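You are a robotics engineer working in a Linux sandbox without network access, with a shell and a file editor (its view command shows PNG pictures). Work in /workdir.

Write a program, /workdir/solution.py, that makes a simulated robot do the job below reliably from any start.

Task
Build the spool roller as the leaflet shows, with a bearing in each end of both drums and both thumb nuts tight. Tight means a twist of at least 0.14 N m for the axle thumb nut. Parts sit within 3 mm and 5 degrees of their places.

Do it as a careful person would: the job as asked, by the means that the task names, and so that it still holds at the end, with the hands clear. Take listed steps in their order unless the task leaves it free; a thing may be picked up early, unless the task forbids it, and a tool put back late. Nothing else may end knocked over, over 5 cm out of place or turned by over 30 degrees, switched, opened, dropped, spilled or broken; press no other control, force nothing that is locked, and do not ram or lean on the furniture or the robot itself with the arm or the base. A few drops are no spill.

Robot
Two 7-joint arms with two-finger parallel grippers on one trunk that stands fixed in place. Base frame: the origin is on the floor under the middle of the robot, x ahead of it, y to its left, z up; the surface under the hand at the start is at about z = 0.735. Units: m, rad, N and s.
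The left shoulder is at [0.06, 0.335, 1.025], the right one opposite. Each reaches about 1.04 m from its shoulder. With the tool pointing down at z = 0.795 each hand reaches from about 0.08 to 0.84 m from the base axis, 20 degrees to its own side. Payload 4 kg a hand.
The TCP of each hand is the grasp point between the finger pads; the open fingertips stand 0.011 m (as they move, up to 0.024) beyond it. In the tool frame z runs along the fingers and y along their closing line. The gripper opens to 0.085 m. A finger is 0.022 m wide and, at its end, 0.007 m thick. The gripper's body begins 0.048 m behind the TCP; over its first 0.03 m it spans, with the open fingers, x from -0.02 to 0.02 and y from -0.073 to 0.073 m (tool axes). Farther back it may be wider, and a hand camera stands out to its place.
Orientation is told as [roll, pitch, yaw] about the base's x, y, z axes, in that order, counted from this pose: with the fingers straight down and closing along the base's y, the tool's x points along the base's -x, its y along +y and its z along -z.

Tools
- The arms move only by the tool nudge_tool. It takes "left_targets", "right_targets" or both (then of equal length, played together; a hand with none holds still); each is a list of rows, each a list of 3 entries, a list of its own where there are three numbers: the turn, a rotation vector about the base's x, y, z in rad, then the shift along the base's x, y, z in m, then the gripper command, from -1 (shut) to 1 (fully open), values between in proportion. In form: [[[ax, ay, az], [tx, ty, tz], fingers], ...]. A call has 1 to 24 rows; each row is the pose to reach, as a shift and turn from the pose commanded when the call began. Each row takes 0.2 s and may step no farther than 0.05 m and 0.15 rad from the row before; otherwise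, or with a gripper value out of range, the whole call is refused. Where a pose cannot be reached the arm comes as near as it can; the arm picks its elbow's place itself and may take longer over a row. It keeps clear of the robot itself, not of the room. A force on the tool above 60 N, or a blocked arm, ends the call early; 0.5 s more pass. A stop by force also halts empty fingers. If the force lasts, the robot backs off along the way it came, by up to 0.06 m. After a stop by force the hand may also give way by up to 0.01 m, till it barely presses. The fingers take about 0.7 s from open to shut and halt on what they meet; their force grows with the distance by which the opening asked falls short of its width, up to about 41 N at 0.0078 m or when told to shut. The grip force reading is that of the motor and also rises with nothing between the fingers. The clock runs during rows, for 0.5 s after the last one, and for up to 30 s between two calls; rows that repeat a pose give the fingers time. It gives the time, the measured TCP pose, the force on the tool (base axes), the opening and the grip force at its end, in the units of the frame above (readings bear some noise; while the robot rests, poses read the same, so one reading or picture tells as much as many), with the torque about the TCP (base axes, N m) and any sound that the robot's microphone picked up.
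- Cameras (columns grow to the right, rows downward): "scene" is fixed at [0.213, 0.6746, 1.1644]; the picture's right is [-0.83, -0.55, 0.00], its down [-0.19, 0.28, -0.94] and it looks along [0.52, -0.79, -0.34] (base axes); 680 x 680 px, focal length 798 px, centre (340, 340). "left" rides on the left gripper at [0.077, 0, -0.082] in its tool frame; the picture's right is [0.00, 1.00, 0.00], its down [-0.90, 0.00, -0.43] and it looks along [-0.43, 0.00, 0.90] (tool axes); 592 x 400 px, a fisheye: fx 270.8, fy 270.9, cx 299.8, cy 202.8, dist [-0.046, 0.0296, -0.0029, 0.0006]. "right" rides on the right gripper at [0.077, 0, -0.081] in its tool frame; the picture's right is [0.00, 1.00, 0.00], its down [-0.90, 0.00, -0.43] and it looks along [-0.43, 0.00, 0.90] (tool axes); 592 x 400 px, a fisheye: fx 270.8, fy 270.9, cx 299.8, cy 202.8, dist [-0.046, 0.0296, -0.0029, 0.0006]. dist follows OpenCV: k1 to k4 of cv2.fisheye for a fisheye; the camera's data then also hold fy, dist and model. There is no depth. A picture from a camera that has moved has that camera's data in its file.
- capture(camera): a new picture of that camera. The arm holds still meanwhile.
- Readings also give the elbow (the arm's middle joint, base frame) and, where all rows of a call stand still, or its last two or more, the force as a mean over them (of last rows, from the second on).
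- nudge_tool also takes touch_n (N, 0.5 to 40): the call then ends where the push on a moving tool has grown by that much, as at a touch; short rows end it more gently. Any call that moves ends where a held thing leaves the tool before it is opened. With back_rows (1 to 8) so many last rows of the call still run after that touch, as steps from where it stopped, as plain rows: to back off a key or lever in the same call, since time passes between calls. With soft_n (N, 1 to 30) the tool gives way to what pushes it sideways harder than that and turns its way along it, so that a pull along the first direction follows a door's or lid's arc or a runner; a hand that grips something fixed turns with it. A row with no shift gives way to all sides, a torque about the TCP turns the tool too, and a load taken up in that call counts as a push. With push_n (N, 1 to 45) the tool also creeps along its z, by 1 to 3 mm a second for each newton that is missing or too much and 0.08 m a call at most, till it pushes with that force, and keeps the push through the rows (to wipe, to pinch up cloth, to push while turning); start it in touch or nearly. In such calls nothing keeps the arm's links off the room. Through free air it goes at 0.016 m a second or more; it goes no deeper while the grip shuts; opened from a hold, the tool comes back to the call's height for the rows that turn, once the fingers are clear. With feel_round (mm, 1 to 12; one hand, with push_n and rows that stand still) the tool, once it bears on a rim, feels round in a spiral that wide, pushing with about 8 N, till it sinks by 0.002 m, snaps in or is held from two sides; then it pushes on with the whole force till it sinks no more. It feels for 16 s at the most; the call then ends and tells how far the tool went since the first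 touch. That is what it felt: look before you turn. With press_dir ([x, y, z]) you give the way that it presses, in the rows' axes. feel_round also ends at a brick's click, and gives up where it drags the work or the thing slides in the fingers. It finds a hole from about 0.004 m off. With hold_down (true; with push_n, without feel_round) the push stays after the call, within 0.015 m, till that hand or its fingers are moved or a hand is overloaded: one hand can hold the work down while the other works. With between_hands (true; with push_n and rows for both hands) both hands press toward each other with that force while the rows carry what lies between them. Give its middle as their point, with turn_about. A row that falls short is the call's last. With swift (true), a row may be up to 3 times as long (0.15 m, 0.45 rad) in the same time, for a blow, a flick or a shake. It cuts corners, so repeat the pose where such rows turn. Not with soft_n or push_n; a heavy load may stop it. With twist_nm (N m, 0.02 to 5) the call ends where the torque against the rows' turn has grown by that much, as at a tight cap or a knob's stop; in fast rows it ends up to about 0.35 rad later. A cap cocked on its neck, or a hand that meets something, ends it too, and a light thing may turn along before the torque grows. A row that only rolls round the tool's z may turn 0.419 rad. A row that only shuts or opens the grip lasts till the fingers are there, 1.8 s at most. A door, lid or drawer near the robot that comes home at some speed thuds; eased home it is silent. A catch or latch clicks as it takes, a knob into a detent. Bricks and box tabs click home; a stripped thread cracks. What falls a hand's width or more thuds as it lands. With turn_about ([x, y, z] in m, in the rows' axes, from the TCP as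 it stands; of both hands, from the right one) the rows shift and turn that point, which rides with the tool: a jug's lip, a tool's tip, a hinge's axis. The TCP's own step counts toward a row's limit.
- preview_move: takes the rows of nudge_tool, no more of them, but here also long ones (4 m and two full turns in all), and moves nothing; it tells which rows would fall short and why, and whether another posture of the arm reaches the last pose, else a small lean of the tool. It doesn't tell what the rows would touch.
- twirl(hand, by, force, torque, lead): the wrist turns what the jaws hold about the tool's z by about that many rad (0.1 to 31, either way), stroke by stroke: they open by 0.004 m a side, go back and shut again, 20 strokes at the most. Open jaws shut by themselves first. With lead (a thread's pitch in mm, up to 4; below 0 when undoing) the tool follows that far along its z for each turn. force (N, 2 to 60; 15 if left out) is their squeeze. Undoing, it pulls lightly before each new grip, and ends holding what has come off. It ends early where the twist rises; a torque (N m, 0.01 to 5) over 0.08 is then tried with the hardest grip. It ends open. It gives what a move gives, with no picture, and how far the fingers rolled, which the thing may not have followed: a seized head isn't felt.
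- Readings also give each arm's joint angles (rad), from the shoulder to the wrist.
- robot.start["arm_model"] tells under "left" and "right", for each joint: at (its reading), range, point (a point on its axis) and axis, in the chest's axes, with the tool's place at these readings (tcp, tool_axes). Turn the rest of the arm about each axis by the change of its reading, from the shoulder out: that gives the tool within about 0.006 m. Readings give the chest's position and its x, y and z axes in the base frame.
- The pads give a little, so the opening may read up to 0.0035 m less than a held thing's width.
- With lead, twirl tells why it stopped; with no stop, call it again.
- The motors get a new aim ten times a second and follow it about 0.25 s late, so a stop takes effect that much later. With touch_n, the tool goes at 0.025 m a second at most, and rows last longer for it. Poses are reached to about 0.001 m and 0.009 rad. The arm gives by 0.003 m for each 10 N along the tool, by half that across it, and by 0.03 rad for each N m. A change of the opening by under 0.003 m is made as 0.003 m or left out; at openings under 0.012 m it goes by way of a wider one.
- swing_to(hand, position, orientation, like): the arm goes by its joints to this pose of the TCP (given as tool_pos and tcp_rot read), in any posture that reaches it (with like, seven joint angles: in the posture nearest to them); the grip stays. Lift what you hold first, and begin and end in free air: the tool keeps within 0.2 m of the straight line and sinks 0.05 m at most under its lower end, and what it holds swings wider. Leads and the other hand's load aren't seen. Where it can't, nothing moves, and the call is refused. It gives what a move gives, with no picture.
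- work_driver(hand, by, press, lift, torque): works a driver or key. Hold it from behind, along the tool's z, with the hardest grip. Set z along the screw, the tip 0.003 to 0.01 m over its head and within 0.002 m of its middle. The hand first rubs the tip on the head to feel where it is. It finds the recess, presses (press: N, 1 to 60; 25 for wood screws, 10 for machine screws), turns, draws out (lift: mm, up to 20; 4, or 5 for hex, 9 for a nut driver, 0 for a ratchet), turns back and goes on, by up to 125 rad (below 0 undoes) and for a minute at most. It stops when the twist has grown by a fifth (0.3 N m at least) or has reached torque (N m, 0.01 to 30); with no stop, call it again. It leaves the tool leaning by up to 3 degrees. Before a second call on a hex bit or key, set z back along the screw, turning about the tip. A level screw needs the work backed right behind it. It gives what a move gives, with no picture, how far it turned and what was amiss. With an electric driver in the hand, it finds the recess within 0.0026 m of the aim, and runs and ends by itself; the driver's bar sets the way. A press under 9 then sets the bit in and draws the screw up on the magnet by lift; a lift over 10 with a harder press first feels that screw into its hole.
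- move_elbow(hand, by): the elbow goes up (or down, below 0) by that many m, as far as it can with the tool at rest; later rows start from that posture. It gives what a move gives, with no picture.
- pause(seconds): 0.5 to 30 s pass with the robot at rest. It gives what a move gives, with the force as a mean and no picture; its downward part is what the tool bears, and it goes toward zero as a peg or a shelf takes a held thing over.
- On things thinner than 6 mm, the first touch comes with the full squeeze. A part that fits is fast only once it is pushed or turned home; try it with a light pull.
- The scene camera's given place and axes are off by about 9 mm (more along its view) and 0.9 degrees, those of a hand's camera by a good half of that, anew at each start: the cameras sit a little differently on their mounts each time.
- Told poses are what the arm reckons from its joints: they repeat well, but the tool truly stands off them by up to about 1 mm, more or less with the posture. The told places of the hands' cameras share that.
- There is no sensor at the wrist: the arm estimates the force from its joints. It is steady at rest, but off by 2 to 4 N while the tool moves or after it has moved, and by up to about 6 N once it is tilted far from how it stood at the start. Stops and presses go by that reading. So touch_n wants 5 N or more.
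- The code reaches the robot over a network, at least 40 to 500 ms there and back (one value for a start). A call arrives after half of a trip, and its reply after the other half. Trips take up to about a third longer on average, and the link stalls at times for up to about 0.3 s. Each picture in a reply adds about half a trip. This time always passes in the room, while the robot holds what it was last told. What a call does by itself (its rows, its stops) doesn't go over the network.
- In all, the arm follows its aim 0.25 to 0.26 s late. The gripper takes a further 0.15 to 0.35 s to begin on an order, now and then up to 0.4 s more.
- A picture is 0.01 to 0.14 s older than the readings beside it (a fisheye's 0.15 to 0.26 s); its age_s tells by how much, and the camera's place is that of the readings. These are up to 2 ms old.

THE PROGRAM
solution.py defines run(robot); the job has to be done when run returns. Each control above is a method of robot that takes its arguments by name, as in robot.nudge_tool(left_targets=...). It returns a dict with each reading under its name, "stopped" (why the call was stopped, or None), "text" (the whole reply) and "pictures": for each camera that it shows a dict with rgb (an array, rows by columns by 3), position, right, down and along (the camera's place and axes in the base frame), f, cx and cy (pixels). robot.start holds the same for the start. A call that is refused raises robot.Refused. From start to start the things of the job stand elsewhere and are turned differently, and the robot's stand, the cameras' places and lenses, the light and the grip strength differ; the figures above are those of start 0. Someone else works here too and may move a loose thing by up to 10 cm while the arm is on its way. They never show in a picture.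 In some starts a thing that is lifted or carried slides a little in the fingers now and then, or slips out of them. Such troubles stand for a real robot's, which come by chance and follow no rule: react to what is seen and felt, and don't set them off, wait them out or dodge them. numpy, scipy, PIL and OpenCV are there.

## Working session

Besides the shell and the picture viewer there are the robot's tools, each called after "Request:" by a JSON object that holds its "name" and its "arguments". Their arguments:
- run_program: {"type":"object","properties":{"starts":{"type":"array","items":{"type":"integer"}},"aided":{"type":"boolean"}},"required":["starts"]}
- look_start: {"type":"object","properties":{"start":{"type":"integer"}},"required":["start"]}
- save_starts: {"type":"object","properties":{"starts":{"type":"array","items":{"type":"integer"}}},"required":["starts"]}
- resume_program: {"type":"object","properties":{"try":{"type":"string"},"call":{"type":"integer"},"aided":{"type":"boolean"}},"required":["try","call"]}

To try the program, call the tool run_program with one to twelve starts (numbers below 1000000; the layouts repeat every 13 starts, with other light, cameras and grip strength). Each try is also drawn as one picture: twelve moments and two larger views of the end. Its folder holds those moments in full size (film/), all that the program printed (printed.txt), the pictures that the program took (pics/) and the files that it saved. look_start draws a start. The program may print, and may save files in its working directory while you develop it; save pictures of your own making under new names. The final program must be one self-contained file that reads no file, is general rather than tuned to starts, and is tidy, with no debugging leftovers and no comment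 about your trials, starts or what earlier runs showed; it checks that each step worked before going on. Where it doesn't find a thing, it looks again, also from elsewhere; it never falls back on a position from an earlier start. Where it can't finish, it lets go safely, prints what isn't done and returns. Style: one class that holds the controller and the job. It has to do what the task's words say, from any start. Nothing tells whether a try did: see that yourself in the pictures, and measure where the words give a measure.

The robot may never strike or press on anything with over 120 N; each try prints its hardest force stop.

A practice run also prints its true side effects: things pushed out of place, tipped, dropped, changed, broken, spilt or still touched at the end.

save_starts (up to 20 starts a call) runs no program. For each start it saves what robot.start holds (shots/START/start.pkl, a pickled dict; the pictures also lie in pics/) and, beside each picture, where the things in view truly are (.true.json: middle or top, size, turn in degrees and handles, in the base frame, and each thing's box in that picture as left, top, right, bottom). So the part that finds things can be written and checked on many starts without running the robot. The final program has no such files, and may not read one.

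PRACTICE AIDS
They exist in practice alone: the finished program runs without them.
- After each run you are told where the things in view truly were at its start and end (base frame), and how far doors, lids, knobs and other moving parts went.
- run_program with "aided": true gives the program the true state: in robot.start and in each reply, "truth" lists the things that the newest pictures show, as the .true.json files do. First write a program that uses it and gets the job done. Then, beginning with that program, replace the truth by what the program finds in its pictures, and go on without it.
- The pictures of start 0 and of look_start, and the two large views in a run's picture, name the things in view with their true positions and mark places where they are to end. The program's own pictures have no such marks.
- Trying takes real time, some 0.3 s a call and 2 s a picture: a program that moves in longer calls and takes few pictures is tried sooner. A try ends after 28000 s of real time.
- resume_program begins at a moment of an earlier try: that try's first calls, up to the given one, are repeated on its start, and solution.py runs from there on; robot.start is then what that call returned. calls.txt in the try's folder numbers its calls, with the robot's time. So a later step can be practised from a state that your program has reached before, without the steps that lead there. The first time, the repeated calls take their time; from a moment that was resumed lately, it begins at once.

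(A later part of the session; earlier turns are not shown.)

```bash
cd /workdir && ls && wc -l src/* && cat build.sh && cat src/a_geometry.py
```

```text
__pycache__
build.sh
core.py
d10.npy
dv.py
geo.py
last.sh
lg.sh
lib.py
m1.py
mock.py
mont.py
mounts.pkl
pics
runs
shots
show.py
solution.py
src
start0
summ.py
sv.py
t1.py
t10.py
t11.py
t12.py
t13.py
t14.py
t2.py
t20.py
t21.py
t3.py
t4.py
t5.py
t6.py
t7.py
t8.py
t9.py
v
  300 src/a_geometry.py
  203 src/b_vision.py
  178 src/c_finding.py
  149 src/d_planning.py
  657 src/e_builder.py
   85 src/z_dev.py
 1572 total
#!/bin/bash
cd /workdir; cat src/[a-y]_*.py > core.py; cat core.py src/z_dev.py > solution.py
[ -n "$1" ] && echo "$1" >> solution.py
python -c "import ast;ast.parse(open('solution.py').read())"
"""Builds the spool roller: two bearings, two drums, two more bearings, the loose cheek, two thumb nuts.

Parts are found by colour and measured by fitting their outlines to the pictures.  Every move is
checked against solid models of the hands and of the things on the table.
"""
from functools import lru_cache
from itertools import groupby, product
from types import SimpleNamespace

import cv2
import numpy as np
from scipy.linalg import block_diag
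from scipy.spatial.transform import Rotation

cv2.setNumThreads(1)

MM = 0.001
UP = np.array([0.0, 0.0, 1.0])
TABLE = 0.735
BOARD = TABLE + 11 * MM
HANDS = ("left", "right")
OTHER = {"left": "right", "right": "left"}
SIDE = {"left": 1.0, "right": -1.0}


# ---------------------------------------------------------------- poses (4 x 4 matrices)

def unit(v):
    return v / (np.linalg.norm(v, axis=-1, keepdims=True) + 1e-12)


def turn(vector):
    return Rotation.from_rotvec(vector).as_matrix()


def turn_vector(matrix):
    return Rotation.from_matrix(matrix).as_rotvec()


def frame(position=(0, 0, 0), rotation=np.eye(3)):
    pose = np.eye(4)
    pose[:3, :3], pose[:3, 3] = rotation, position
    return pose


def apply(pose, points):
    return np.asarray(points) @ pose[:3, :3].T + pose[:3, 3]


def shifted(pose, shift):
    return frame(pose[:3, 3] + shift, pose[:3, :3])


def nudged(pose, twist):
    """The pose shifted and turned about its own origin, both in base axes."""
    return frame(pose[:3, 3] + twist[:3], turn(twist[3:]) @ pose[:3, :3])


def twist_between(start, end):
    return np.r_[end[:3, 3] - start[:3, 3], turn_vector(end[:3, :3] @ start[:3, :3].T)]


def near(start, end, distance, angle=0.1):
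    twist = twist_between(start, end)
    return np.linalg.norm(twist[:3]) < distance and np.linalg.norm(twist[3:]) < angle


def heading(vector):
    return np.degrees(np.arctan2(vector[1], vector[0]))


def wrapped(degrees):
    return (degrees + 180.0) % 360.0 - 180.0


def leaning(azimuth, tilt):
    """The rotation whose z leans by tilt from straight up toward azimuth (degrees)."""
    return turn(np.radians(azimuth) * UP) @ turn([0, np.radians(tilt), 0])


def pointing(azimuth, tilt):
    """Tool axes with the fingers tilted from straight down toward azimuth, the camera ahead."""
    return leaning(azimuth, -tilt) @ np.diag([1.0, -1.0, -1.0])


def tilt_of(pose):
    return np.degrees(np.arccos(np.clip(pose[2, 2], -1, 1)))


# ---------------------------------------------------------------- solids
# One row a solid: centre, half sizes, round or not, colour, axes.

PLAIN, ORANGE, BLUE, RED, BRASS, BLACK, STEEL, GREY, HOLE, EYE = range(10)
NO_SOLIDS = np.zeros((0, 17))


def block(centre, half, colour=PLAIN, rotation=np.eye(3)):
    return np.r_[np.array(centre) * MM, np.array(half) * MM, 0, colour, rotation.ravel()][None]


def rod(radius, low, high, colour=PLAIN, x=0.0):
    solid = block((x, 0, (low + high) / 2), (radius, radius, (high - low) / 2), colour)
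    solid[0, 6] = 1
    return solid


def placed(solids, pose):
    solids = solids.copy()
    solids[:, :3] = apply(pose, solids[:, :3])
    solids[:, 8:] = (pose[:3, :3] @ solids[:, 8:].reshape(-1, 3, 3)).reshape(-1, 9)
    return solids


def in_solid_axes(vectors, solids):
    axes = solids[:, 8:].reshape(-1, 3, 3).transpose(1, 0, 2).reshape(3, -1)
    return (vectors @ axes).reshape(len(vectors), len(solids), 3)


def local_points(points, solids):
    return in_solid_axes(points, solids) - np.einsum("mi,mij->mj", solids[:, :3], solids[:, 8:].reshape(-1, 3, 3))


def distances(points, solids):
    """Signed distance of each point from each solid."""
    local = local_points(points, solids)
    beyond = np.abs(local) - solids[:, 3:6]
    rods = solids[:, 6] > 0
    beyond[:, rods, 0] = np.hypot(local[:, rods, 0], local[:, rods, 1]) - solids[rods, 3]
    beyond[:, rods, 1] = -1
    return np.linalg.norm(np.maximum(beyond, 0), axis=2) + np.minimum(beyond.max(2), 0)


def ray_depths(origin, rays, solids):
    """How far each ray runs to each solid; infinite where it misses."""
    start, way = local_points(origin[None], solids), in_solid_axes(rays, solids) + 1e-12
    middle, spread = -start / way, solids[:, 3:6] / np.abs(way)
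    rods = solids[:, 6] > 0
    s, w = start[:, rods, :2], way[:, rods, :2]
    square = (w * w).sum(2)
    nearest = -(s * w).sum(2) / square
    inside = nearest ** 2 - ((s * s).sum(2) - solids[rods, 3] ** 2) / square
    middle[:, rods, 0], spread[:, rods, 0] = nearest, np.sign(inside) * np.sqrt(np.abs(inside))
    enter, leave = (middle - spread).max(2), (middle + spread).min(2)
    return np.where((enter < leave) & (enter > 0), enter, np.inf)


def as_balls(solids):
    """Balls (centre, radius) that fill the solids."""
    balls = []
    for solid in solids:
        half = solid[3:6]
        radius = max(half.min(), half.max() / 12)
        room = np.maximum(half - radius, 0)
        steps = [np.linspace(-r, r, int(np.ceil(1.8 * r / radius)) + 1) for r in room]
        centres = np.array(list(product(*steps)))
        if solid[6]:
            centres[:, :2] *= np.minimum(1, room[0] / (np.hypot(*centres[:, :2].T) + 1e-9))[:, None]
        balls.append(np.c_[centres @ solid[8:].reshape(3, 3).T + solid[:3], np.full(len(centres), radius)])
    return np.vstack(balls)


def fingertip(opening):
    """How far the fingertips stand beyond the TCP."""
    return np.interp(opening, [0.025, 0.045, 0.06, 0.085], [0.024, 0.022, 0.019, 0.011])


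def hand_solids(opening):
    """Fingers, gripper, camera and last arm link, in the tool frame."""
    gap, tip = opening / MM / 2, fingertip(opening) / MM
    solids = [block((0, 0, -66), (20, max(60, gap + 31), 18)), rod(42, -150, -72), rod(47, -360, -140),
              block((84, 0, -97), (17, 17, 17)), block((55, 0, -112), (25, 12, 12)),
              block((-45, 0, -115), (12, 20, 22)), block((55, 0, -165), (25, 45, 20))]
    for side in (-1, 1):
        solids += [block((0, side * (gap + 3.75), tip - 19), (11, 3.75, 19)),
                   block((0, side * (gap + 9), tip - 30), (11, 6, 11)),
                   block((0, side * (gap + 16), tip - 53), (19, 17, 15))]
    return np.vstack(solids)


# ---------------------------------------------------------------- outlines
# One row a point of an edge: place, tangent, outward direction, the normals of the two faces that
# meet there, colour, and how squarely the first face has to be seen.

def edge_rows(points, tangents, outward, first, second, colour, squareness=0.0):
    columns = [np.broadcast_to(c, points.shape) for c in (points * MM, tangents, outward, first, second)]
    return np.c_[np.hstack(columns), np.full(len(points), colour), np.full(len(points), squareness)]


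def circle(radius, count, x=0.0):
    angle = np.linspace(0, 2 * np.pi, 2 * count + 1)[1::2]
    normals = np.c_[np.cos(angle), np.sin(angle), 0 * angle]
    return radius * normals + [x, 0, 0], normals


def polygon(corners, step):
    """Points and outward normals along a counterclockwise line."""
    points, normals = [], []
    for a, b in zip(corners, corners[1:]):
        way = np.r_[np.subtract(b, a), 0]
        count = max(1, round(np.linalg.norm(way) / step))
        points += [np.r_[a, 0] + way * (k + 0.5) / count for k in range(count)]
        normals += [np.cross(unit(way), UP)] * count
    return np.array(points), np.array(normals)


def rims(line, low, high, colour):
    """The lower and upper edge of a wall that stands on the line."""
    points, normals = line
    return np.vstack([edge_rows(points + z * UP, np.cross(UP, normals), normals + cap, cap, normals, colour)
                      for z, cap in ((low, -UP), (high, UP))])


def flanks(radius, low, high, count, colour, x=0.0):
    """Lines along a cylinder, of which a camera sees the two at its sides."""
    points, normals = circle(radius, 36, x)
    half = turn(UP * np.pi / 36)
    return np.vstack([edge_rows(points + z * UP, UP, normals, normals @ half, normals @ half.T, colour)
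                      for z in np.linspace(low, high, count + 2)[1:-1]])


def marking(line, z, facing, colour, inward=False, squareness=0.3):
    """The border of a patch of colour on a flat face."""
    points, normals = line
    return edge_rows(points + z * UP, np.cross(UP, normals), -normals if inward else normals, facing * UP,
                     0 * UP, colour, squareness)


def placed_edges(edges, pose):
    edges = edges.copy()
    edges[:, :15] = (edges[:, :15].reshape(-1, 3) @ pose[:3, :3].T).reshape(-1, 15)
    edges[:, :3] += pose[:3, 3]
    return edges


# ---------------------------------------------------------------- the kit (mm, about each part's middle)

AXLE_X = 50.0
AXLE_TIP = 92.5


def model(solids, edges, colour, radius, height, stand=0.0):
    """Stand is the height of the peg or supports on which the kit holds the part."""
    return SimpleNamespace(solids=np.vstack(solids), edges=np.vstack(edges), colour=colour, radius=radius * MM,
                           height=height * MM, stand=stand * MM)


def cheek_model(with_axles):
    lobe = [(AXLE_X + 15 * np.cos(a), 15 * np.sin(a)) for a in np.radians(np.linspace(15, 142, 13))]
    half = [(0, -13), (28, -13), (36, -23), (72.6, -23), (72.9, -18.5), (66, -2)] + lobe + [(36, 8.7), (0, 9.3)]
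    corners = half + [(-x, y) for x, y in half[-2::-1]]
    solids, edges = [block((0, -2, 0), (50, 10.5, 3.5), ORANGE)], [rims(polygon(corners, 3), -3.5, 3.5, ORANGE)]
    for x in (-AXLE_X, AXLE_X):
        solids += [rod(14.6, -3.5, 3.5, ORANGE, x), block((1.02 * x, -11, 0), (14.5, 11.5, 3.5), ORANGE),
                   block((1.3 * x, -19, 0), (6, 3.5, 3.5), ORANGE)]
        if with_axles:
            solids.append(rod(4, 3.5, AXLE_TIP, STEEL, x))
            edges.append(flanks(4, 20, 88, 10, STEEL, x))
        else:
            points, normals = circle(4.3, 20, x)
            edges.append(rims((points, -normals), -3.5, 3.5, EYE))
    return model(solids, edges, ORANGE, 20, 7, 0 if with_axles else 9)


def bearing_model():
    edges = [marking(circle(radius, 28), 3.5 * end, end, RED, inward)
             for end in (-1, 1) for radius, inward in ((9.3, False), (6.1, True))]
    return model([rod(11, -3.5, 3.5)], edges, RED, 11, 7, 7)


def drum_model():
    solids = [rod(15, -37, 37, BLUE), rod(18, -37, -34, BLUE), rod(18, 34, 37, BLUE)]
    edges = [rims(circle(18, 40), -37, -34, BLUE), rims(circle(18, 40), 34, 37, BLUE), flanks(15, -34, 34, 14, BLUE)]
    return model(solids, edges, BLUE, 18, 74)


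def nut_model():
    edges = [rims(circle(12.2, 32), -2.5, 7, BLACK), flanks(12.2, -2.5, 7, 3, BLACK),
             marking(circle(4, 16), 7, 1, HOLE), marking(circle(4, 10), -7, -1, HOLE, squareness=0.6),
             rims(circle(7.5, 24), -7, -2.5, BRASS), flanks(7.5, -7, -2.5, 2, BRASS)]
    return model([rod(12.2, -2.5, 7, BLACK), rod(7.5, -7, -2.5, BRASS)], edges, BLACK, 12.2, 14)


def board_model():
    line = polygon([(-300, -150), (300, -150), (300, 150), (-300, 150), (-300, -150)], 15)
    return model([block((0, 0, -5.5), (300, 150, 5.5))], [marking(line, 0, 1, GREY, squareness=0.1)], GREY, 0, 11)


MODELS = {"axle cheek": cheek_model(True), "loose cheek": cheek_model(False), "drum": drum_model(),
          "bearing": bearing_model(), "nut": nut_model(), "board": board_model()}
STANDS = {"bearing": np.vstack([rod(4, -3.5, 0.5), rod(8, -10.5, -3.5)]),
          "loose cheek": np.vstack([block((x, -2, -8), (5, 14, 4.5)) for x in (-27, 27)])}
LEAFLET = block((0, 240, 115), (225, 25, 150), PLAIN, turn([np.radians(-25), 0, 0]))
TABLE_TOP = block((700, 0, TABLE / MM - 50), (900, 1200, 50))

# The leaflet's steps: the part, its places along the axle cheek, and the height of its middle above the cheek's.
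STEPS = (("lower bearing", "bearing", (-AXLE_X, AXLE_X), 7.0),
         ("drum", "drum", (-AXLE_X, AXLE_X), 41.5),
         ("upper bearing", "bearing", (-AXLE_X, AXLE_X), 76.0),
         ("loose cheek", "loose cheek", (0.0,), 83.0),
         ("thumb nut", "nut", (-AXLE_X, AXLE_X), 94.0))
```

```bash
cd /workdir && cat src/e_builder.py | head -520
```

```text
# ---------------------------------------------------------------- the controller and the job

class RollerBuilder:
    """A failed attempt at anything raises RuntimeError; the step is then made safe and tried again."""

    def __init__(self, robot):
        self.robot, self.reading = robot, robot.start
        self.aim = {hand: self.tool(hand) for hand in HANDS}
        self.opening = {hand: 0.085 for hand in HANDS}
        self.mount = {hand: np.linalg.inv(self.tool(hand)) @ camera_pose(robot.start["pictures"][hand])
                      for hand in HANDS}
        self.held = {hand: None for hand in HANDS}
        self.steadying = None
        self.board, self.stands = new_thing("board"), NO_SOLIDS
        self.base = new_thing("axle cheek")
        self.seats = [SimpleNamespace(name=name if len(places) == 1 else f"{name} {number}", kind=kind,
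                                      place=np.array([x, 0, z]) * MM, part=None, tight=False, done=False)
                      for name, kind, places, z in STEPS for number, x in enumerate(places, 1)]
        self.parts = [new_thing(kind) for kind in MODELS for seat in self.seats if seat.kind == kind]

    # ------------------------------------------------------------ the arms

    def tool(self, hand):
        rotation = Rotation.from_euler("xyz", self.reading[hand + "_tcp_rot"]).as_matrix()
        return frame(self.reading[hand + "_tool_pos"], rotation @ np.diag([-1.0, 1.0, -1.0]))

    def width(self, hand):
        return self.reading[hand + "_grip_width"]

    def note(self, reading):
        """Takes a reading in, and with it where the held parts are, if they are still held."""
        self.reading = reading
        for hand, part in self.held.items():
            if part is not None:
                part.pose = self.tool(hand) @ np.linalg.inv(part.grip)
                if self.width(hand) < 5 * MM:
                    self.held[hand] = None
                    self.forget(part)
                    raise RuntimeError(f"the {part.kind} slipped out of the {hand} hand")

    def follow(self, hand, poses, turning=0.14, **stops):
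        """Moves through the poses; False if the robot stopped on the way."""
        rows = []
        for start, end in zip([self.aim[hand]] + poses, poses):
            twist = twist_between(start, end)
            count = 1 + int(max(np.linalg.norm(twist[:3]) / 0.042, np.linalg.norm(twist[3:]) / turning))
            rows += [nudged(start, twist * (k + 1) / count) for k in range(count)]
        fingers = float(np.clip(self.opening[hand] / 0.0425 - 1, -1, 1))
        for first in range(0, len(rows), 24):
            twists = [twist_between(self.aim[hand], row) for row in rows[first:first + 24]]
            targets = [[twist[3:].tolist(), twist[:3].tolist(), fingers] for twist in twists]
            self.reading = self.robot.nudge_tool(**{hand + "_targets": targets}, **stops)
            aim = nudged(self.aim[hand], twists[-1])
            stopped = self.reading["stopped"] or not near(aim, self.tool(hand), 15 * MM, 0.08)
            self.aim[hand] = self.tool(hand) if stopped else aim
            self.note(self.reading)
            if stopped:
                return False
        return True

    def set_fingers(self, hand, opening):
        self.opening[hand] = opening
        self.follow(hand, [self.aim[hand]])

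    def grasp(self, hand, width, what):
        self.set_fingers(hand, 0)
        if not width - 7.5 * MM < self.width(hand) < width + 2.5 * MM:
            raise RuntimeError(f"the {hand} hand didn't get hold of the {what}")

    def release(self, hand):
        self.held[hand] = None
        self.set_fingers(hand, max(self.width(hand), 0.02) + 12 * MM)

    def load_balls(self, part, grip):
        return as_balls(placed(part.solids, np.linalg.inv(grip)))

    def body(self, hand):
        """The hand and what it holds, as balls in the tool frame."""
        part, balls = self.held[hand], hand_balls(round(self.opening[hand] or self.width(hand), 3))
        return balls if part is None else np.vstack([balls, self.load_balls(part, part.grip)])

    def hand_in_place(self, hand):
        return placed(hand_solids(self.width(hand)), self.tool(hand))

    def things(self, *excluded):
        return [thing for thing in [self.base] + self.parts
                if thing.pose is not None and not any(thing is other for other in excluded)]

    def obstacles(self, *excluded):
        """The table, the board and all that stands on them."""
        return np.vstack([TABLE_TOP, placed(np.vstack([self.board.solids, LEAFLET]), self.board.pose), self.stands,
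                          all_solids(self.things(*excluded, *self.held.values()))])

    def go(self, hand, pose):
        """Goes the direct way if that is clear and in reach, and else by way of a pose in which the arm is at ease."""
        solids, balls = np.vstack([self.obstacles(), self.hand_in_place(OTHER[hand])]), self.body(hand)
        for stops in ([], [AT_EASE[hand]], [PARKED[hand]]):
            legs = [route(hand, a, b, balls, solids) for a, b in zip([self.aim[hand]] + stops, stops + [pose])]
            if None not in legs:
                if not self.follow(hand, sum(legs, [])):
                    raise RuntimeError(f"the {hand} hand was stopped on its way")
                return
        raise RuntimeError(f"the {hand} hand finds no clear way")

    def travel(self, hand, pose):
        """Brings the hand to a pose in free air, with the other hand out of the way and the elbow up."""
        if self.steadying != OTHER[hand]:
            self.park(OTHER[hand])
        self.go(hand, pose)
        droop = arm_joints(hand, pose)[0][2] - self.reading[hand + "_elbow"][2]
        if droop > 0.06:
            self.note(self.robot.move_elbow(hand=hand, by=float(droop)))

    def park(self, hand):
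        if not near(PARKED[hand], self.aim[hand], 10 * MM):
            self.go(hand, PARKED[hand])

    def rise(self, hand, way=UP):
        pose = raised(self.aim[hand], self.body(hand), way)
        if pose[2, 3] > self.aim[hand][2, 3] + 2 * MM and not self.follow(hand, [pose], touch_n=15):
            raise RuntimeError(f"the {hand} hand is held back")

    def approach(self, hand, pose, what):
        if not self.follow(hand, [pose], touch_n=8) and not near(pose, self.tool(hand), 2 * MM):
            raise RuntimeError(f"the {hand} hand met something on its way to the {what}")

    # ------------------------------------------------------------ looking

    def view_of(self, picture, pose):
        return SimpleNamespace(picture=picture, pose=pose, hands=np.vstack([self.hand_in_place(h) for h in HANDS]))

    def look(self, hand):
        self.note(self.robot.pause(seconds=0.5))
        self.aim[hand] = self.tool(hand)
        return self.view_of(self.robot.capture(camera=hand)["pictures"][hand], self.tool(hand) @ self.mount[hand])

    def watch(self, point, unlike=()):
        """A slanting look at the point, from another side than the views that it is to be unlike."""
        def dislike(pose):
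            view = SimpleNamespace(picture=self.robot.start["pictures"][side], pose=pose @ self.mount[side])
            sight = unit(point - view.pose[:3, 3])
            alike = max((sight @ unit(point - other.pose[:3, 3]) for other in unlike), default=0)
            blockers = np.vstack([placed(hand_solids(self.width(side)), pose), others])
            hidden = 1 - unhidden(view, point + MM * circle(14, 8)[0], blockers).mean()
            effort = twist_between(self.aim[side], pose)
            return (10 * hidden + 40 * max(alike - 0.85, 0) + 20 * max(-sight[2] - 0.8, 0)
                    + 2 * np.linalg.norm(effort[:3]) + 0.5 * np.linalg.norm(effort[3:]))

        solids, choices = self.obstacles(), []
        others = solids[2:][distances(point[None], solids[2:])[0] > 12 * MM]
        for side in HANDS:
            if side != self.steadying:
                if self.held[side] is None:
                    self.opening[side] = max(self.opening[side], 0.04)
                poses = [raised(frame(point - turn(np.radians(azimuth) * UP)[:, 0] * ahead, pointing(azimuth, tilt)),
                                self.body(side))
                         for azimuth, (tilt, ahead) in product(AZIMUTHS, ((37, 0.18), (37, 0.12), (10, 0.02)))]
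                poses = [shifted(pose, 12 * MM * UP) for pose in poses if np.isfinite(strain(side, pose))]
                choices.append((*cheapest(side, poses, self.body(side), solids, dislike), side))
        cost, pose, side = min(choices, key=lambda choice: choice[0])
        if pose is None:
            raise RuntimeError("no hand can look at that place")
        self.travel(side, pose)
        return self.look(side)

    def refit(self, thing, view, reaches, **changes):
        trial = copy_of(thing, **changes)
        fit([trial], [view], all_solids(self.things(thing)), reaches)
        return trial

    def measure(self, thing, view):
        """Brings the thing's pose up to date; if the view doesn't show it about there, it counts as lost."""
        trial = self.refit(thing, view, (10, 5, 3, 2))
        if trial.match < 0.45:
            self.forget(thing)
            raise RuntimeError(f"the {thing.kind} is no longer where it was")
        thing.pose = trial.pose

    def measure_held(self, hand, view):
        """Finds how the part sits in the fingers: shifted a little across them, or slid down."""
        part, axes = self.held[hand], leaning(azimuth_of(hand, self.aim[hand]), 0)
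        turns = (0.3, 1 if part.kind in ("bearing", "nut") else 5, 0.3)
        across, down = (self.refit(part, view, (12, 6, 3, 2), leeway=leeway_of(shift, turns, axes))
                        for shift in ((3, 0.4, 0.05), (0.05, 0.4, 4)))
        best = down if down.pose[2, 3] < part.pose[2, 3] - 1.8 * MM and down.match > 0.95 * across.match else across
        if best.match < 0.35:
            raise RuntimeError(f"the {part.kind} has turned in the fingers")
        part.pose, part.grip = best.pose, np.linalg.inv(best.pose) @ self.tool(hand)

    def forget(self, thing):
        thing.last_seen, thing.pose = thing.pose[:3, 3], None

    def adopt(self, thing, found):
        settle(found, self.board)
        thing.pose, thing.leeway = found.pose, found.leeway
        lift = thing.pose[2, 3] - BOARD - thing.height / 2
        if thing.stand and abs(lift - thing.stand) < 1 * MM:
            self.stands = np.vstack([self.stands, placed(STANDS[thing.kind], thing.pose)])

    def examine(self, thing, pose, views=()):
        """Finds out, from two sides, how the thing lies near that pose; False if it isn't there."""
        point, views = pose[:3, 3], list(views)
        while len(views) < 2:
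            views.append(self.watch(point, unlike=views))
        length = heading(pose[:3, 0] if thing.colour == ORANGE else pose[:3, 2])
        found = identify(thing, point, length, views, self.board, all_solids(self.things(thing)))
        if convincing(found):
            self.adopt(thing, found)
        return convincing(found)

    def search(self, thing):
        """Looks for a thing, first near where it was last seen and then all over the table."""
        last_seen = np.r_[getattr(thing, "last_seen", self.board.pose[:3, 3])[:2], BOARD]
        spots = list(apply(self.board.pose, list(product((-0.4, -0.2, 0, 0.2, 0.4), (0.06, -0.1, -0.28), [0]))))
        for spot in sorted([last_seen] + spots, key=lambda spot: np.linalg.norm(spot - last_seen)):
            if min(np.linalg.norm((spot - shoulder)[:2]) for shoulder in SHOULDER.values()) < 0.9:
                view = self.watch(spot)
                for found in find_things(thing, [view], self.board, self.things())[:3]:
                    if self.examine(thing, found.pose, [view]):
                        return

    def take_stock(self, seat, afresh):
        """Makes sure of where the roller and a part for the seat are; afresh, of where everything is."""
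        for thing in self.things(seat.part) if afresh else ():
            if not self.examine(thing, thing.pose):
                self.forget(thing)
        for thing in [self.base] + self.parts:
            if thing.pose is None and (afresh or thing.kind in (seat.kind, self.base.kind)):
                self.search(thing)
        for kind in (self.base.kind, seat.kind):
            if not any(thing.kind == kind for thing in self.things()):
                raise RuntimeError(f"no {kind} is to be seen")

    def calibrate(self, hand):
        """Turns the hand round above the parts, which tells how its camera sits; gives the views."""
        for shift in (0.0, -0.06, 0.06):
            spot = self.board.pose[:3, 3] + (0, 0.09 * SIDE[hand] + shift, 0.14)
            away = (spot - SHOULDER[hand]) * (1, 1, 0)
            spot -= unit(away) * max(np.linalg.norm(away) - 0.66, 0)
            stops = [frame(spot, pointing(SIDE[hand] * azimuth, 0)) for azimuth in (-165, -125, -55, 15)]
            stops += [frame(spot + (0.02, SIDE[hand] * y, 0.01), pointing(-20 * SIDE[hand], 37)) for y in (-0.03, 0.11)]
            views = []
            for pose in stops:
                self.travel(hand, pose)
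                views.append(self.look(hand))
            correction = camera_correction(views, self.board)
            if correction is not None:
                self.mount[hand] = self.mount[hand] @ correction
                return [copy_of(view, pose=view.pose @ correction) for view in views]
        raise RuntimeError(f"the {hand} camera doesn't make out the parts")

    def survey(self):
        views = [self.view_of(picture, camera_pose(picture)) for picture in self.robot.start["pictures"].values()]
        self.board = find_board(views)
        views = self.calibrate("left") + self.calibrate("right")
        fit([self.board], views, NO_SOLIDS, (25, 12, 6, 3, 2))
        for kind in ("axle cheek", "loose cheek", "drum", "bearing", "nut"):
            wanted = [thing for thing in [self.base] + self.parts if thing.kind == kind]
            for thing, found in zip(wanted, find_things(wanted[0], views, self.board, self.things())):
                self.adopt(thing, found)

    # ------------------------------------------------------------ moving parts

    def plan_placing(self, hand, part, grip, goals, hold):
        """The cost and the tool's pose for letting the part go at, or as near above as it can, one of the goals."""
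        balls, solids = hand_balls(hold[2] * MM), self.obstacles(part)
        beneath = np.vstack([solids[:2], solids[np.linalg.norm(solids[:, :2] - goals[0][:2, 3], axis=1) < 3 * MM]])
        on_axle = max(self.base.pose[2, 3] + (AXLE_TIP - 5) * MM - goals[0][2, 3] + part.height / 2, 0)
        for lift in np.arange(0, min(on_axle, 25 * MM) + 1e-6, 0.5 * MM):
            if gaps(hand, shifted(goals[0] @ grip, lift * UP), balls, beneath).min() > 1.1 * MM:
                poses = [shifted(goal @ grip, lift * UP) for goal in goals]
                return cheapest(hand, poses, np.vstack([balls, hand_balls((hold[2] + 12) * MM)]), solids,
                                lambda pose: np.linalg.norm(twist_between(self.aim[hand], pose)[3:]) * (part is self.held[hand]),
                                [self.load_balls(part, grip)])
        return np.inf, None

    def plan_move(self, parts, goals, tilts, hands=HANDS):
        """The best way to take one of the parts to one of the goal poses, or None."""
        best = SimpleNamespace(cost=np.inf)
        rolls = (0, 3, -3, 6, -6, 10, -10) if parts and parts[0].colour == ORANGE else (0,)
        for part, roll, (tilt, cost), flip in product(parts, rolls, tilts.items(), (1, -1)):
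            poses, hold = same_poses(part), hold_of(part)
            lean = tilt_of(poses[0])
            last_tilt = tilt + flip * (lean - tilt_of(goals[0]))
            if not -42 < last_tilt < 63 or (flip < 0 and len(poses) > 1 and lean == 0):
                continue
            rotation = turn([np.radians(roll), 0, 0]) @ pointing(90 - 90 * flip, tilt + flip * lean)
            rests = [(pose, floor_under(self.board, pose[:3, 3])) for pose in (poses[0], goals[0])]
            grip_cost, grip = design_grip(hold, rotation, rests)
            cost += grip_cost + ((last_tilt - tilt) / 90) ** 2 + (roll / 5) ** 2
            for hand in hands if cost < best.cost else ():
                balls = np.vstack([hand_balls(hold[2] * MM), hand_balls((hold[2] + 16) * MM)])
                pick_cost, pick = cheapest(hand, [pose @ grip for pose in poses], balls, self.obstacles(part),
                                           load=[self.load_balls(part, grip)])
                if cost + pick_cost < best.cost:
                    total = cost + pick_cost + self.plan_placing(hand, part, grip, goals, hold)[0]
                    if total < best.cost:
                        best = SimpleNamespace(cost=total, hand=hand, part=part, grip=grip, pick=pick, hold=hold)
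        return best if np.isfinite(best.cost) else None

    def pick(self, move):
        hand, part, width = move.hand, move.part, move.hold[2] * MM
        part.pose, part.hold = move.pick @ np.linalg.inv(move.grip), move.hold
        part.leeway = leeway_of((8, 8, 0.05), (0.02, 0.02, 10 if part.colour == ORANGE else 0.02))
        if not is_level(part.pose):
            part.leeway = leeway_of((4, 4, 0.3), (2, 2, 3))
        self.opening[hand] = width + 16 * MM
        self.travel(hand, raised(move.pick, self.body(hand)))
        for height in (35 * MM, 0):
            self.measure(part, self.look(hand))
            pose = part.pose @ move.grip
            self.follow(hand, [shifted(pose, max(self.aim[hand][2, 3] - pose[2, 3], height) * UP)])
            self.approach(hand, shifted(pose, height * UP), part.kind)
        self.grasp(hand, width, part.kind)
        part.grip = np.linalg.inv(part.pose) @ self.tool(hand)
        self.held[hand] = part
        self.rise(hand)

    def free_spots(self, part, lean):
        """Poses with that lean in which the part can rest, clear of everything and in reach of both hands."""
        spots = np.array(list(product(np.arange(0.48, 0.75, 0.02), np.arange(-0.24, 0.25, 0.02), [BOARD])))
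        size = np.linalg.norm(part.solids[:, :6], axis=1).max()
        floors = floor_under(self.board, spots[:, None] + circle(size + 15 * MM, 8)[0])
        room = distances(spots, self.obstacles(part)[2:]).min(1) - size
        costs = np.hypot(spots[:, 0], np.abs(spots[:, 1]) + SHOULDER["left"][1]) + 5 * np.maximum(0.06 - room, 0)
        costs[np.ptp(floors, axis=1) > 0] = np.inf
        spots[:, 2] = floors[:, 0] + (part.radius if 45 < lean < 135 else part.height / 2)
        return [pose for spot in spots[np.argsort(costs)[:18:3]] for pose in spun(spot, lean)]

    def set_down(self, hand, lean):
        part = self.held[hand]
        cost, pose = self.plan_placing(hand, part, part.grip, self.free_spots(part, lean), part.hold)
        if pose is None:
            raise RuntimeError(f"there is no place to put the {part.kind} down")
        self.travel(hand, raised(pose, self.body(hand)))
        self.follow(hand, [shifted(pose, -2 * MM * UP)], touch_n=5)
        if self.tool(hand)[2, 3] > pose[2, 3] + 6 * MM:
            raise RuntimeError(f"the {part.kind} met something as it was put down")
        self.release(hand)
        self.rise(hand)
        if not self.examine(part, part.pose):
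            self.forget(part)
            raise RuntimeError(f"the {part.kind} didn't stay where it was put")

    def rearrange(self, parts):
        """Sets a part down where it is easier to take, as far the right way up as one grip can turn it."""
        for lean in (0, 90, 180):
            moves = [self.plan_move([part], self.free_spots(part, lean), TURNING_TILTS) for part in parts]
            if any(moves):
                move = min(filter(None, moves), key=lambda move: move.cost)
                self.pick(move)
                return self.set_down(move.hand, lean)
        raise RuntimeError(f"no hand can take the {parts[0].kind}")

    def fetch(self, seat, goals, tilts, hands=HANDS):
        """Takes a part for the seat in a grip that can bring it to a goal; gives the hand."""
        parts = [part for part in self.things() if part.kind == seat.kind]
        for _ in range(4):
            move = self.plan_move([part for part in parts if right_way_up(part)], goals, tilts, hands)
            if move:
                self.pick(move)
                return move.hand
            self.rearrange(parts)
        raise RuntimeError(f"no grip brings a {seat.kind} to its place")

    # ------------------------------------------------------------ fitting parts

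    def seat_poses(self, seat, azimuths=AZIMUTHS, lift=0.0):
        pose = self.base.pose @ frame(seat.place + lift * UP)
        return [pose] if seat.kind == "loose cheek" else spun(pose[:3, 3], 0, azimuths)

    def fitting_pose(self, hand, goals):
        part = self.held[hand]
        cost, pose = self.plan_placing(hand, part, part.grip, goals, part.hold)
        if pose is None:
            raise RuntimeError(f"the {part.kind} can't be brought to its place in this grip")
        return pose

    def sight(self, hand, above):
        """A look from beside the pose, from where the hand and its load hide least of the roller."""
        def hiddenness(pose):
            view = SimpleNamespace(picture=self.robot.start["pictures"][hand], pose=pose @ self.mount[hand])
            mine = np.vstack([hand_solids(self.width(hand)), placed(part.solids, np.linalg.inv(part.grip))])
            return 10 * (1 - unhidden(view, outline, np.vstack([placed(mine, pose), other])).mean())

        part, other = self.held[hand], self.hand_in_place(OTHER[hand])
        outline = apply(self.base.pose, self.base.edges[::5, :3])
        poses = [above] + [shifted(above, offset) for offset in circle(45 * MM, 8)[0]]
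        cost, pose = cheapest(hand, poses, self.body(hand), np.vstack([self.obstacles(), other]), hiddenness)
        self.travel(hand, above if pose is None else pose)
        return self.look(hand)

    def line_up(self, hand, goals):
        """Measures the held part and the roller in one picture; gives the pose at which to let the part go."""
        view = self.sight(hand, raised(self.fitting_pose(hand, goals()), self.body(hand)))
        self.measure(self.base, view)
        self.measure_held(hand, view)
        return self.fitting_pose(hand, goals())

    def lower_onto_axle(self, hand, seat, goals):
        """Just above the axle's tip, the arm's lag is made up for; a part that lands on the tip is tried again."""
        part = self.held[hand]
        for offset in [np.zeros(3), np.zeros(3), *circle(1.2 * MM, 3)[0]]:
            pose = shifted(self.line_up(hand, goals), offset)
            self.travel(hand, raised(pose, self.body(hand)))
            tip = apply(self.base.pose, AXLE_TIP * MM * UP)[2] + part.height / 2
            released = (pose @ np.linalg.inv(part.grip))[2, 3]
            poised = shifted(pose, (tip + 4 * MM - released) * UP)
            if self.follow(hand, [poised], touch_n=6):
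                lag = twist_between(self.tool(hand), poised) * (1, 1, 0, 1, 1, 1)
                last = shifted(pose, -3 * MM * UP * (released < goals()[0][2, 3] + 0.2 * MM))
                self.follow(hand, [nudged(poised, lag), nudged(last, lag)], touch_n=6)
            if part.pose[2, 3] < released + max(1.5 * MM, 0.4 * (tip - released)):
                seat.part = part
                return
            if part.pose[2, 3] > tip + 1 * MM:
                part.grip = np.linalg.inv(shifted(part.pose, (tip - part.pose[2, 3]) * UP)) @ self.tool(hand)
            self.rise(hand)
        raise RuntimeError(f"the {part.kind} doesn't go onto its axle")

    def check_seat(self, seat):
        """Looks how high the part sits on its axle; True if it is home."""
        part, views = seat.part, []
        part.pose = self.base.pose @ frame(seat.place)
        lifts = np.arange(0, (AXLE_TIP + 12) * MM - seat.place[2], 4 * MM)
        for _ in range(2):
            views.append(self.watch(part.pose[:3, 3] + part.height / 2 * UP, views))
            self.measure(self.base, views[-1])
            home = self.base.pose @ frame(seat.place)
            best = max((self.refit(part, views[-1], (4, 2, 2), pose=shifted(home, lift * UP), leeway=ON_AXLE)
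                        for lift in lifts), key=evidence)
            if best.match > 0.4:
                part.pose = best.pose
                if best.pose[2, 3] < home[2, 3] + 2.2 * MM:
                    return True
        if best.match <= 0.4:
            seat.part = None
            self.forget(part)
            raise RuntimeError(f"the {part.kind} isn't on its axle")
        return False

    def join(self, seat):
        self.base.solids = np.vstack([self.base.solids, placed(seat.part.solids, frame(seat.place))])
        self.base.edges = np.vstack([self.base.edges, placed_edges(seat.part.edges, frame(seat.place))])
        self.parts = [part for part in self.parts if part is not seat.part]
        seat.done = True

    def press_home(self, seat):
        """Presses a part that has stuck on its axle down with the fingertips."""
        part, choices = seat.part, []
        opening = 0.022 if part.kind == "drum" else 0.013
        top = part.pose[:3, 3] + (part.height / 2 + 2 * MM) * UP
        poses = [frame(top, pointing(azimuth, tilt)) @ frame((11 * MM * (tilt > 0), 0, -fingertip(opening)))
                 for azimuth, tilt in product(AZIMUTHS, (0, 15, 30))]
        for hand in HANDS:
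            choices.append((*cheapest(hand, poses, hand_balls(opening), self.obstacles(part)), hand))
        cost, pose, hand = min(choices, key=lambda choice: choice[0])
        if pose is None:
            raise RuntimeError(f"no hand can press the {part.kind} home")
        self.opening[hand] = opening
        self.travel(hand, raised(pose, self.body(hand)))
        depth = part.pose[2, 3] - self.seat_poses(seat)[0][2, 3] + 8 * MM
        self.follow(hand, [shifted(pose, -depth * UP)], touch_n=12)
        self.rise(hand)

    def fit_plain_part(self, seat):
        if seat.part is None:
            hand = self.fetch(seat, self.seat_poses(seat), FITTING_TILTS[seat.kind])
            self.lower_onto_axle(hand, seat, lambda: self.seat_poses(seat))
            self.release(hand)
            self.rise(hand)
        if not self.check_seat(seat):
            self.press_home(seat)
            raise RuntimeError(f"the {seat.kind} had stuck on its axle")

    # ------------------------------------------------------------ the thumb nuts

    def plan_stroke(self, seat):
        """The hand, its tilt and grip, and the azimuths, clockwise, through which it can turn the nut."""
        home = self.seat_poses(seat)[0]
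        hand = "left" if home[1, 3] > self.base.pose[1, 3] else "right"
        balls, solids, strokes = hand_balls(0.036), self.obstacles(seat.part), []
        facing = heading(home[:3, 3] - SHOULDER[hand])
        for tilt in (0, 12, 20, 28):
            cost, grip = design_grip(HOLDS["nut"], pointing(0, tilt), [(home, home[2, 3] - 7.5 * MM)])
            load = [self.load_balls(MODELS["nut"], grip)]
            azimuths = [facing + swing for swing in range(150, -151, -STROKE_STEP)]
            usable = [np.isfinite(cheapest(hand, [pose @ grip], balls, solids, load=load)[0])
                      for pose in self.seat_poses(seat, azimuths)]
            runs = [[azimuth for azimuth, _ in run] for good, run in groupby(zip(azimuths, usable), lambda pair: pair[1]) if good]
            strokes += [SimpleNamespace(hand=hand, tilt=tilt, grip=grip, azimuths=run) for run in runs if len(run) > 5]
        if not strokes:
            raise RuntimeError("no hand can turn the nut where the roller stands")
        return max(strokes, key=lambda stroke: 10 * len(stroke.azimuths) - stroke.tilt)

    def steady(self, seat, stroke):
        """Holds the drum on the other axle, clear of the hand that turns."""
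        hand = OTHER[stroke.hand]
        self.opening[hand] = 0.056
        middle = apply(self.base.pose, (-seat.place[0], 0, 35 * MM))
        swept = [placed(hand_solids(0.036), pose @ stroke.grip) for pose in self.seat_poses(seat, stroke.azimuths[::3])]
        poses = [frame(middle, pointing(azimuth, tilt)) @ frame((0, 0, -12 * MM))
                 for azimuth, tilt in product(AZIMUTHS, (50, 58, 66))]
        balls = np.vstack([hand_balls(0.038), hand_balls(0.056)])
        cost, pose = cheapest(hand, poses, balls, np.vstack([self.obstacles()] + swept), straight=True)
        if pose is None:
            raise RuntimeError("no hand can hold the roller")
        self.travel(hand, raised(pose, balls, -pose[:3, 2]))
        grip = np.linalg.inv(self.base.pose) @ pose
        self.measure(self.base, self.look(hand))
        pose = self.base.pose @ grip
        self.follow(hand, [raised(pose, balls, -pose[:3, 2])])
        self.steadying = hand
        self.approach(hand, pose, "drum")
        self.grasp(hand, 30 * MM, "drum")

    def stop_steadying(self):
        hand = self.steadying
```

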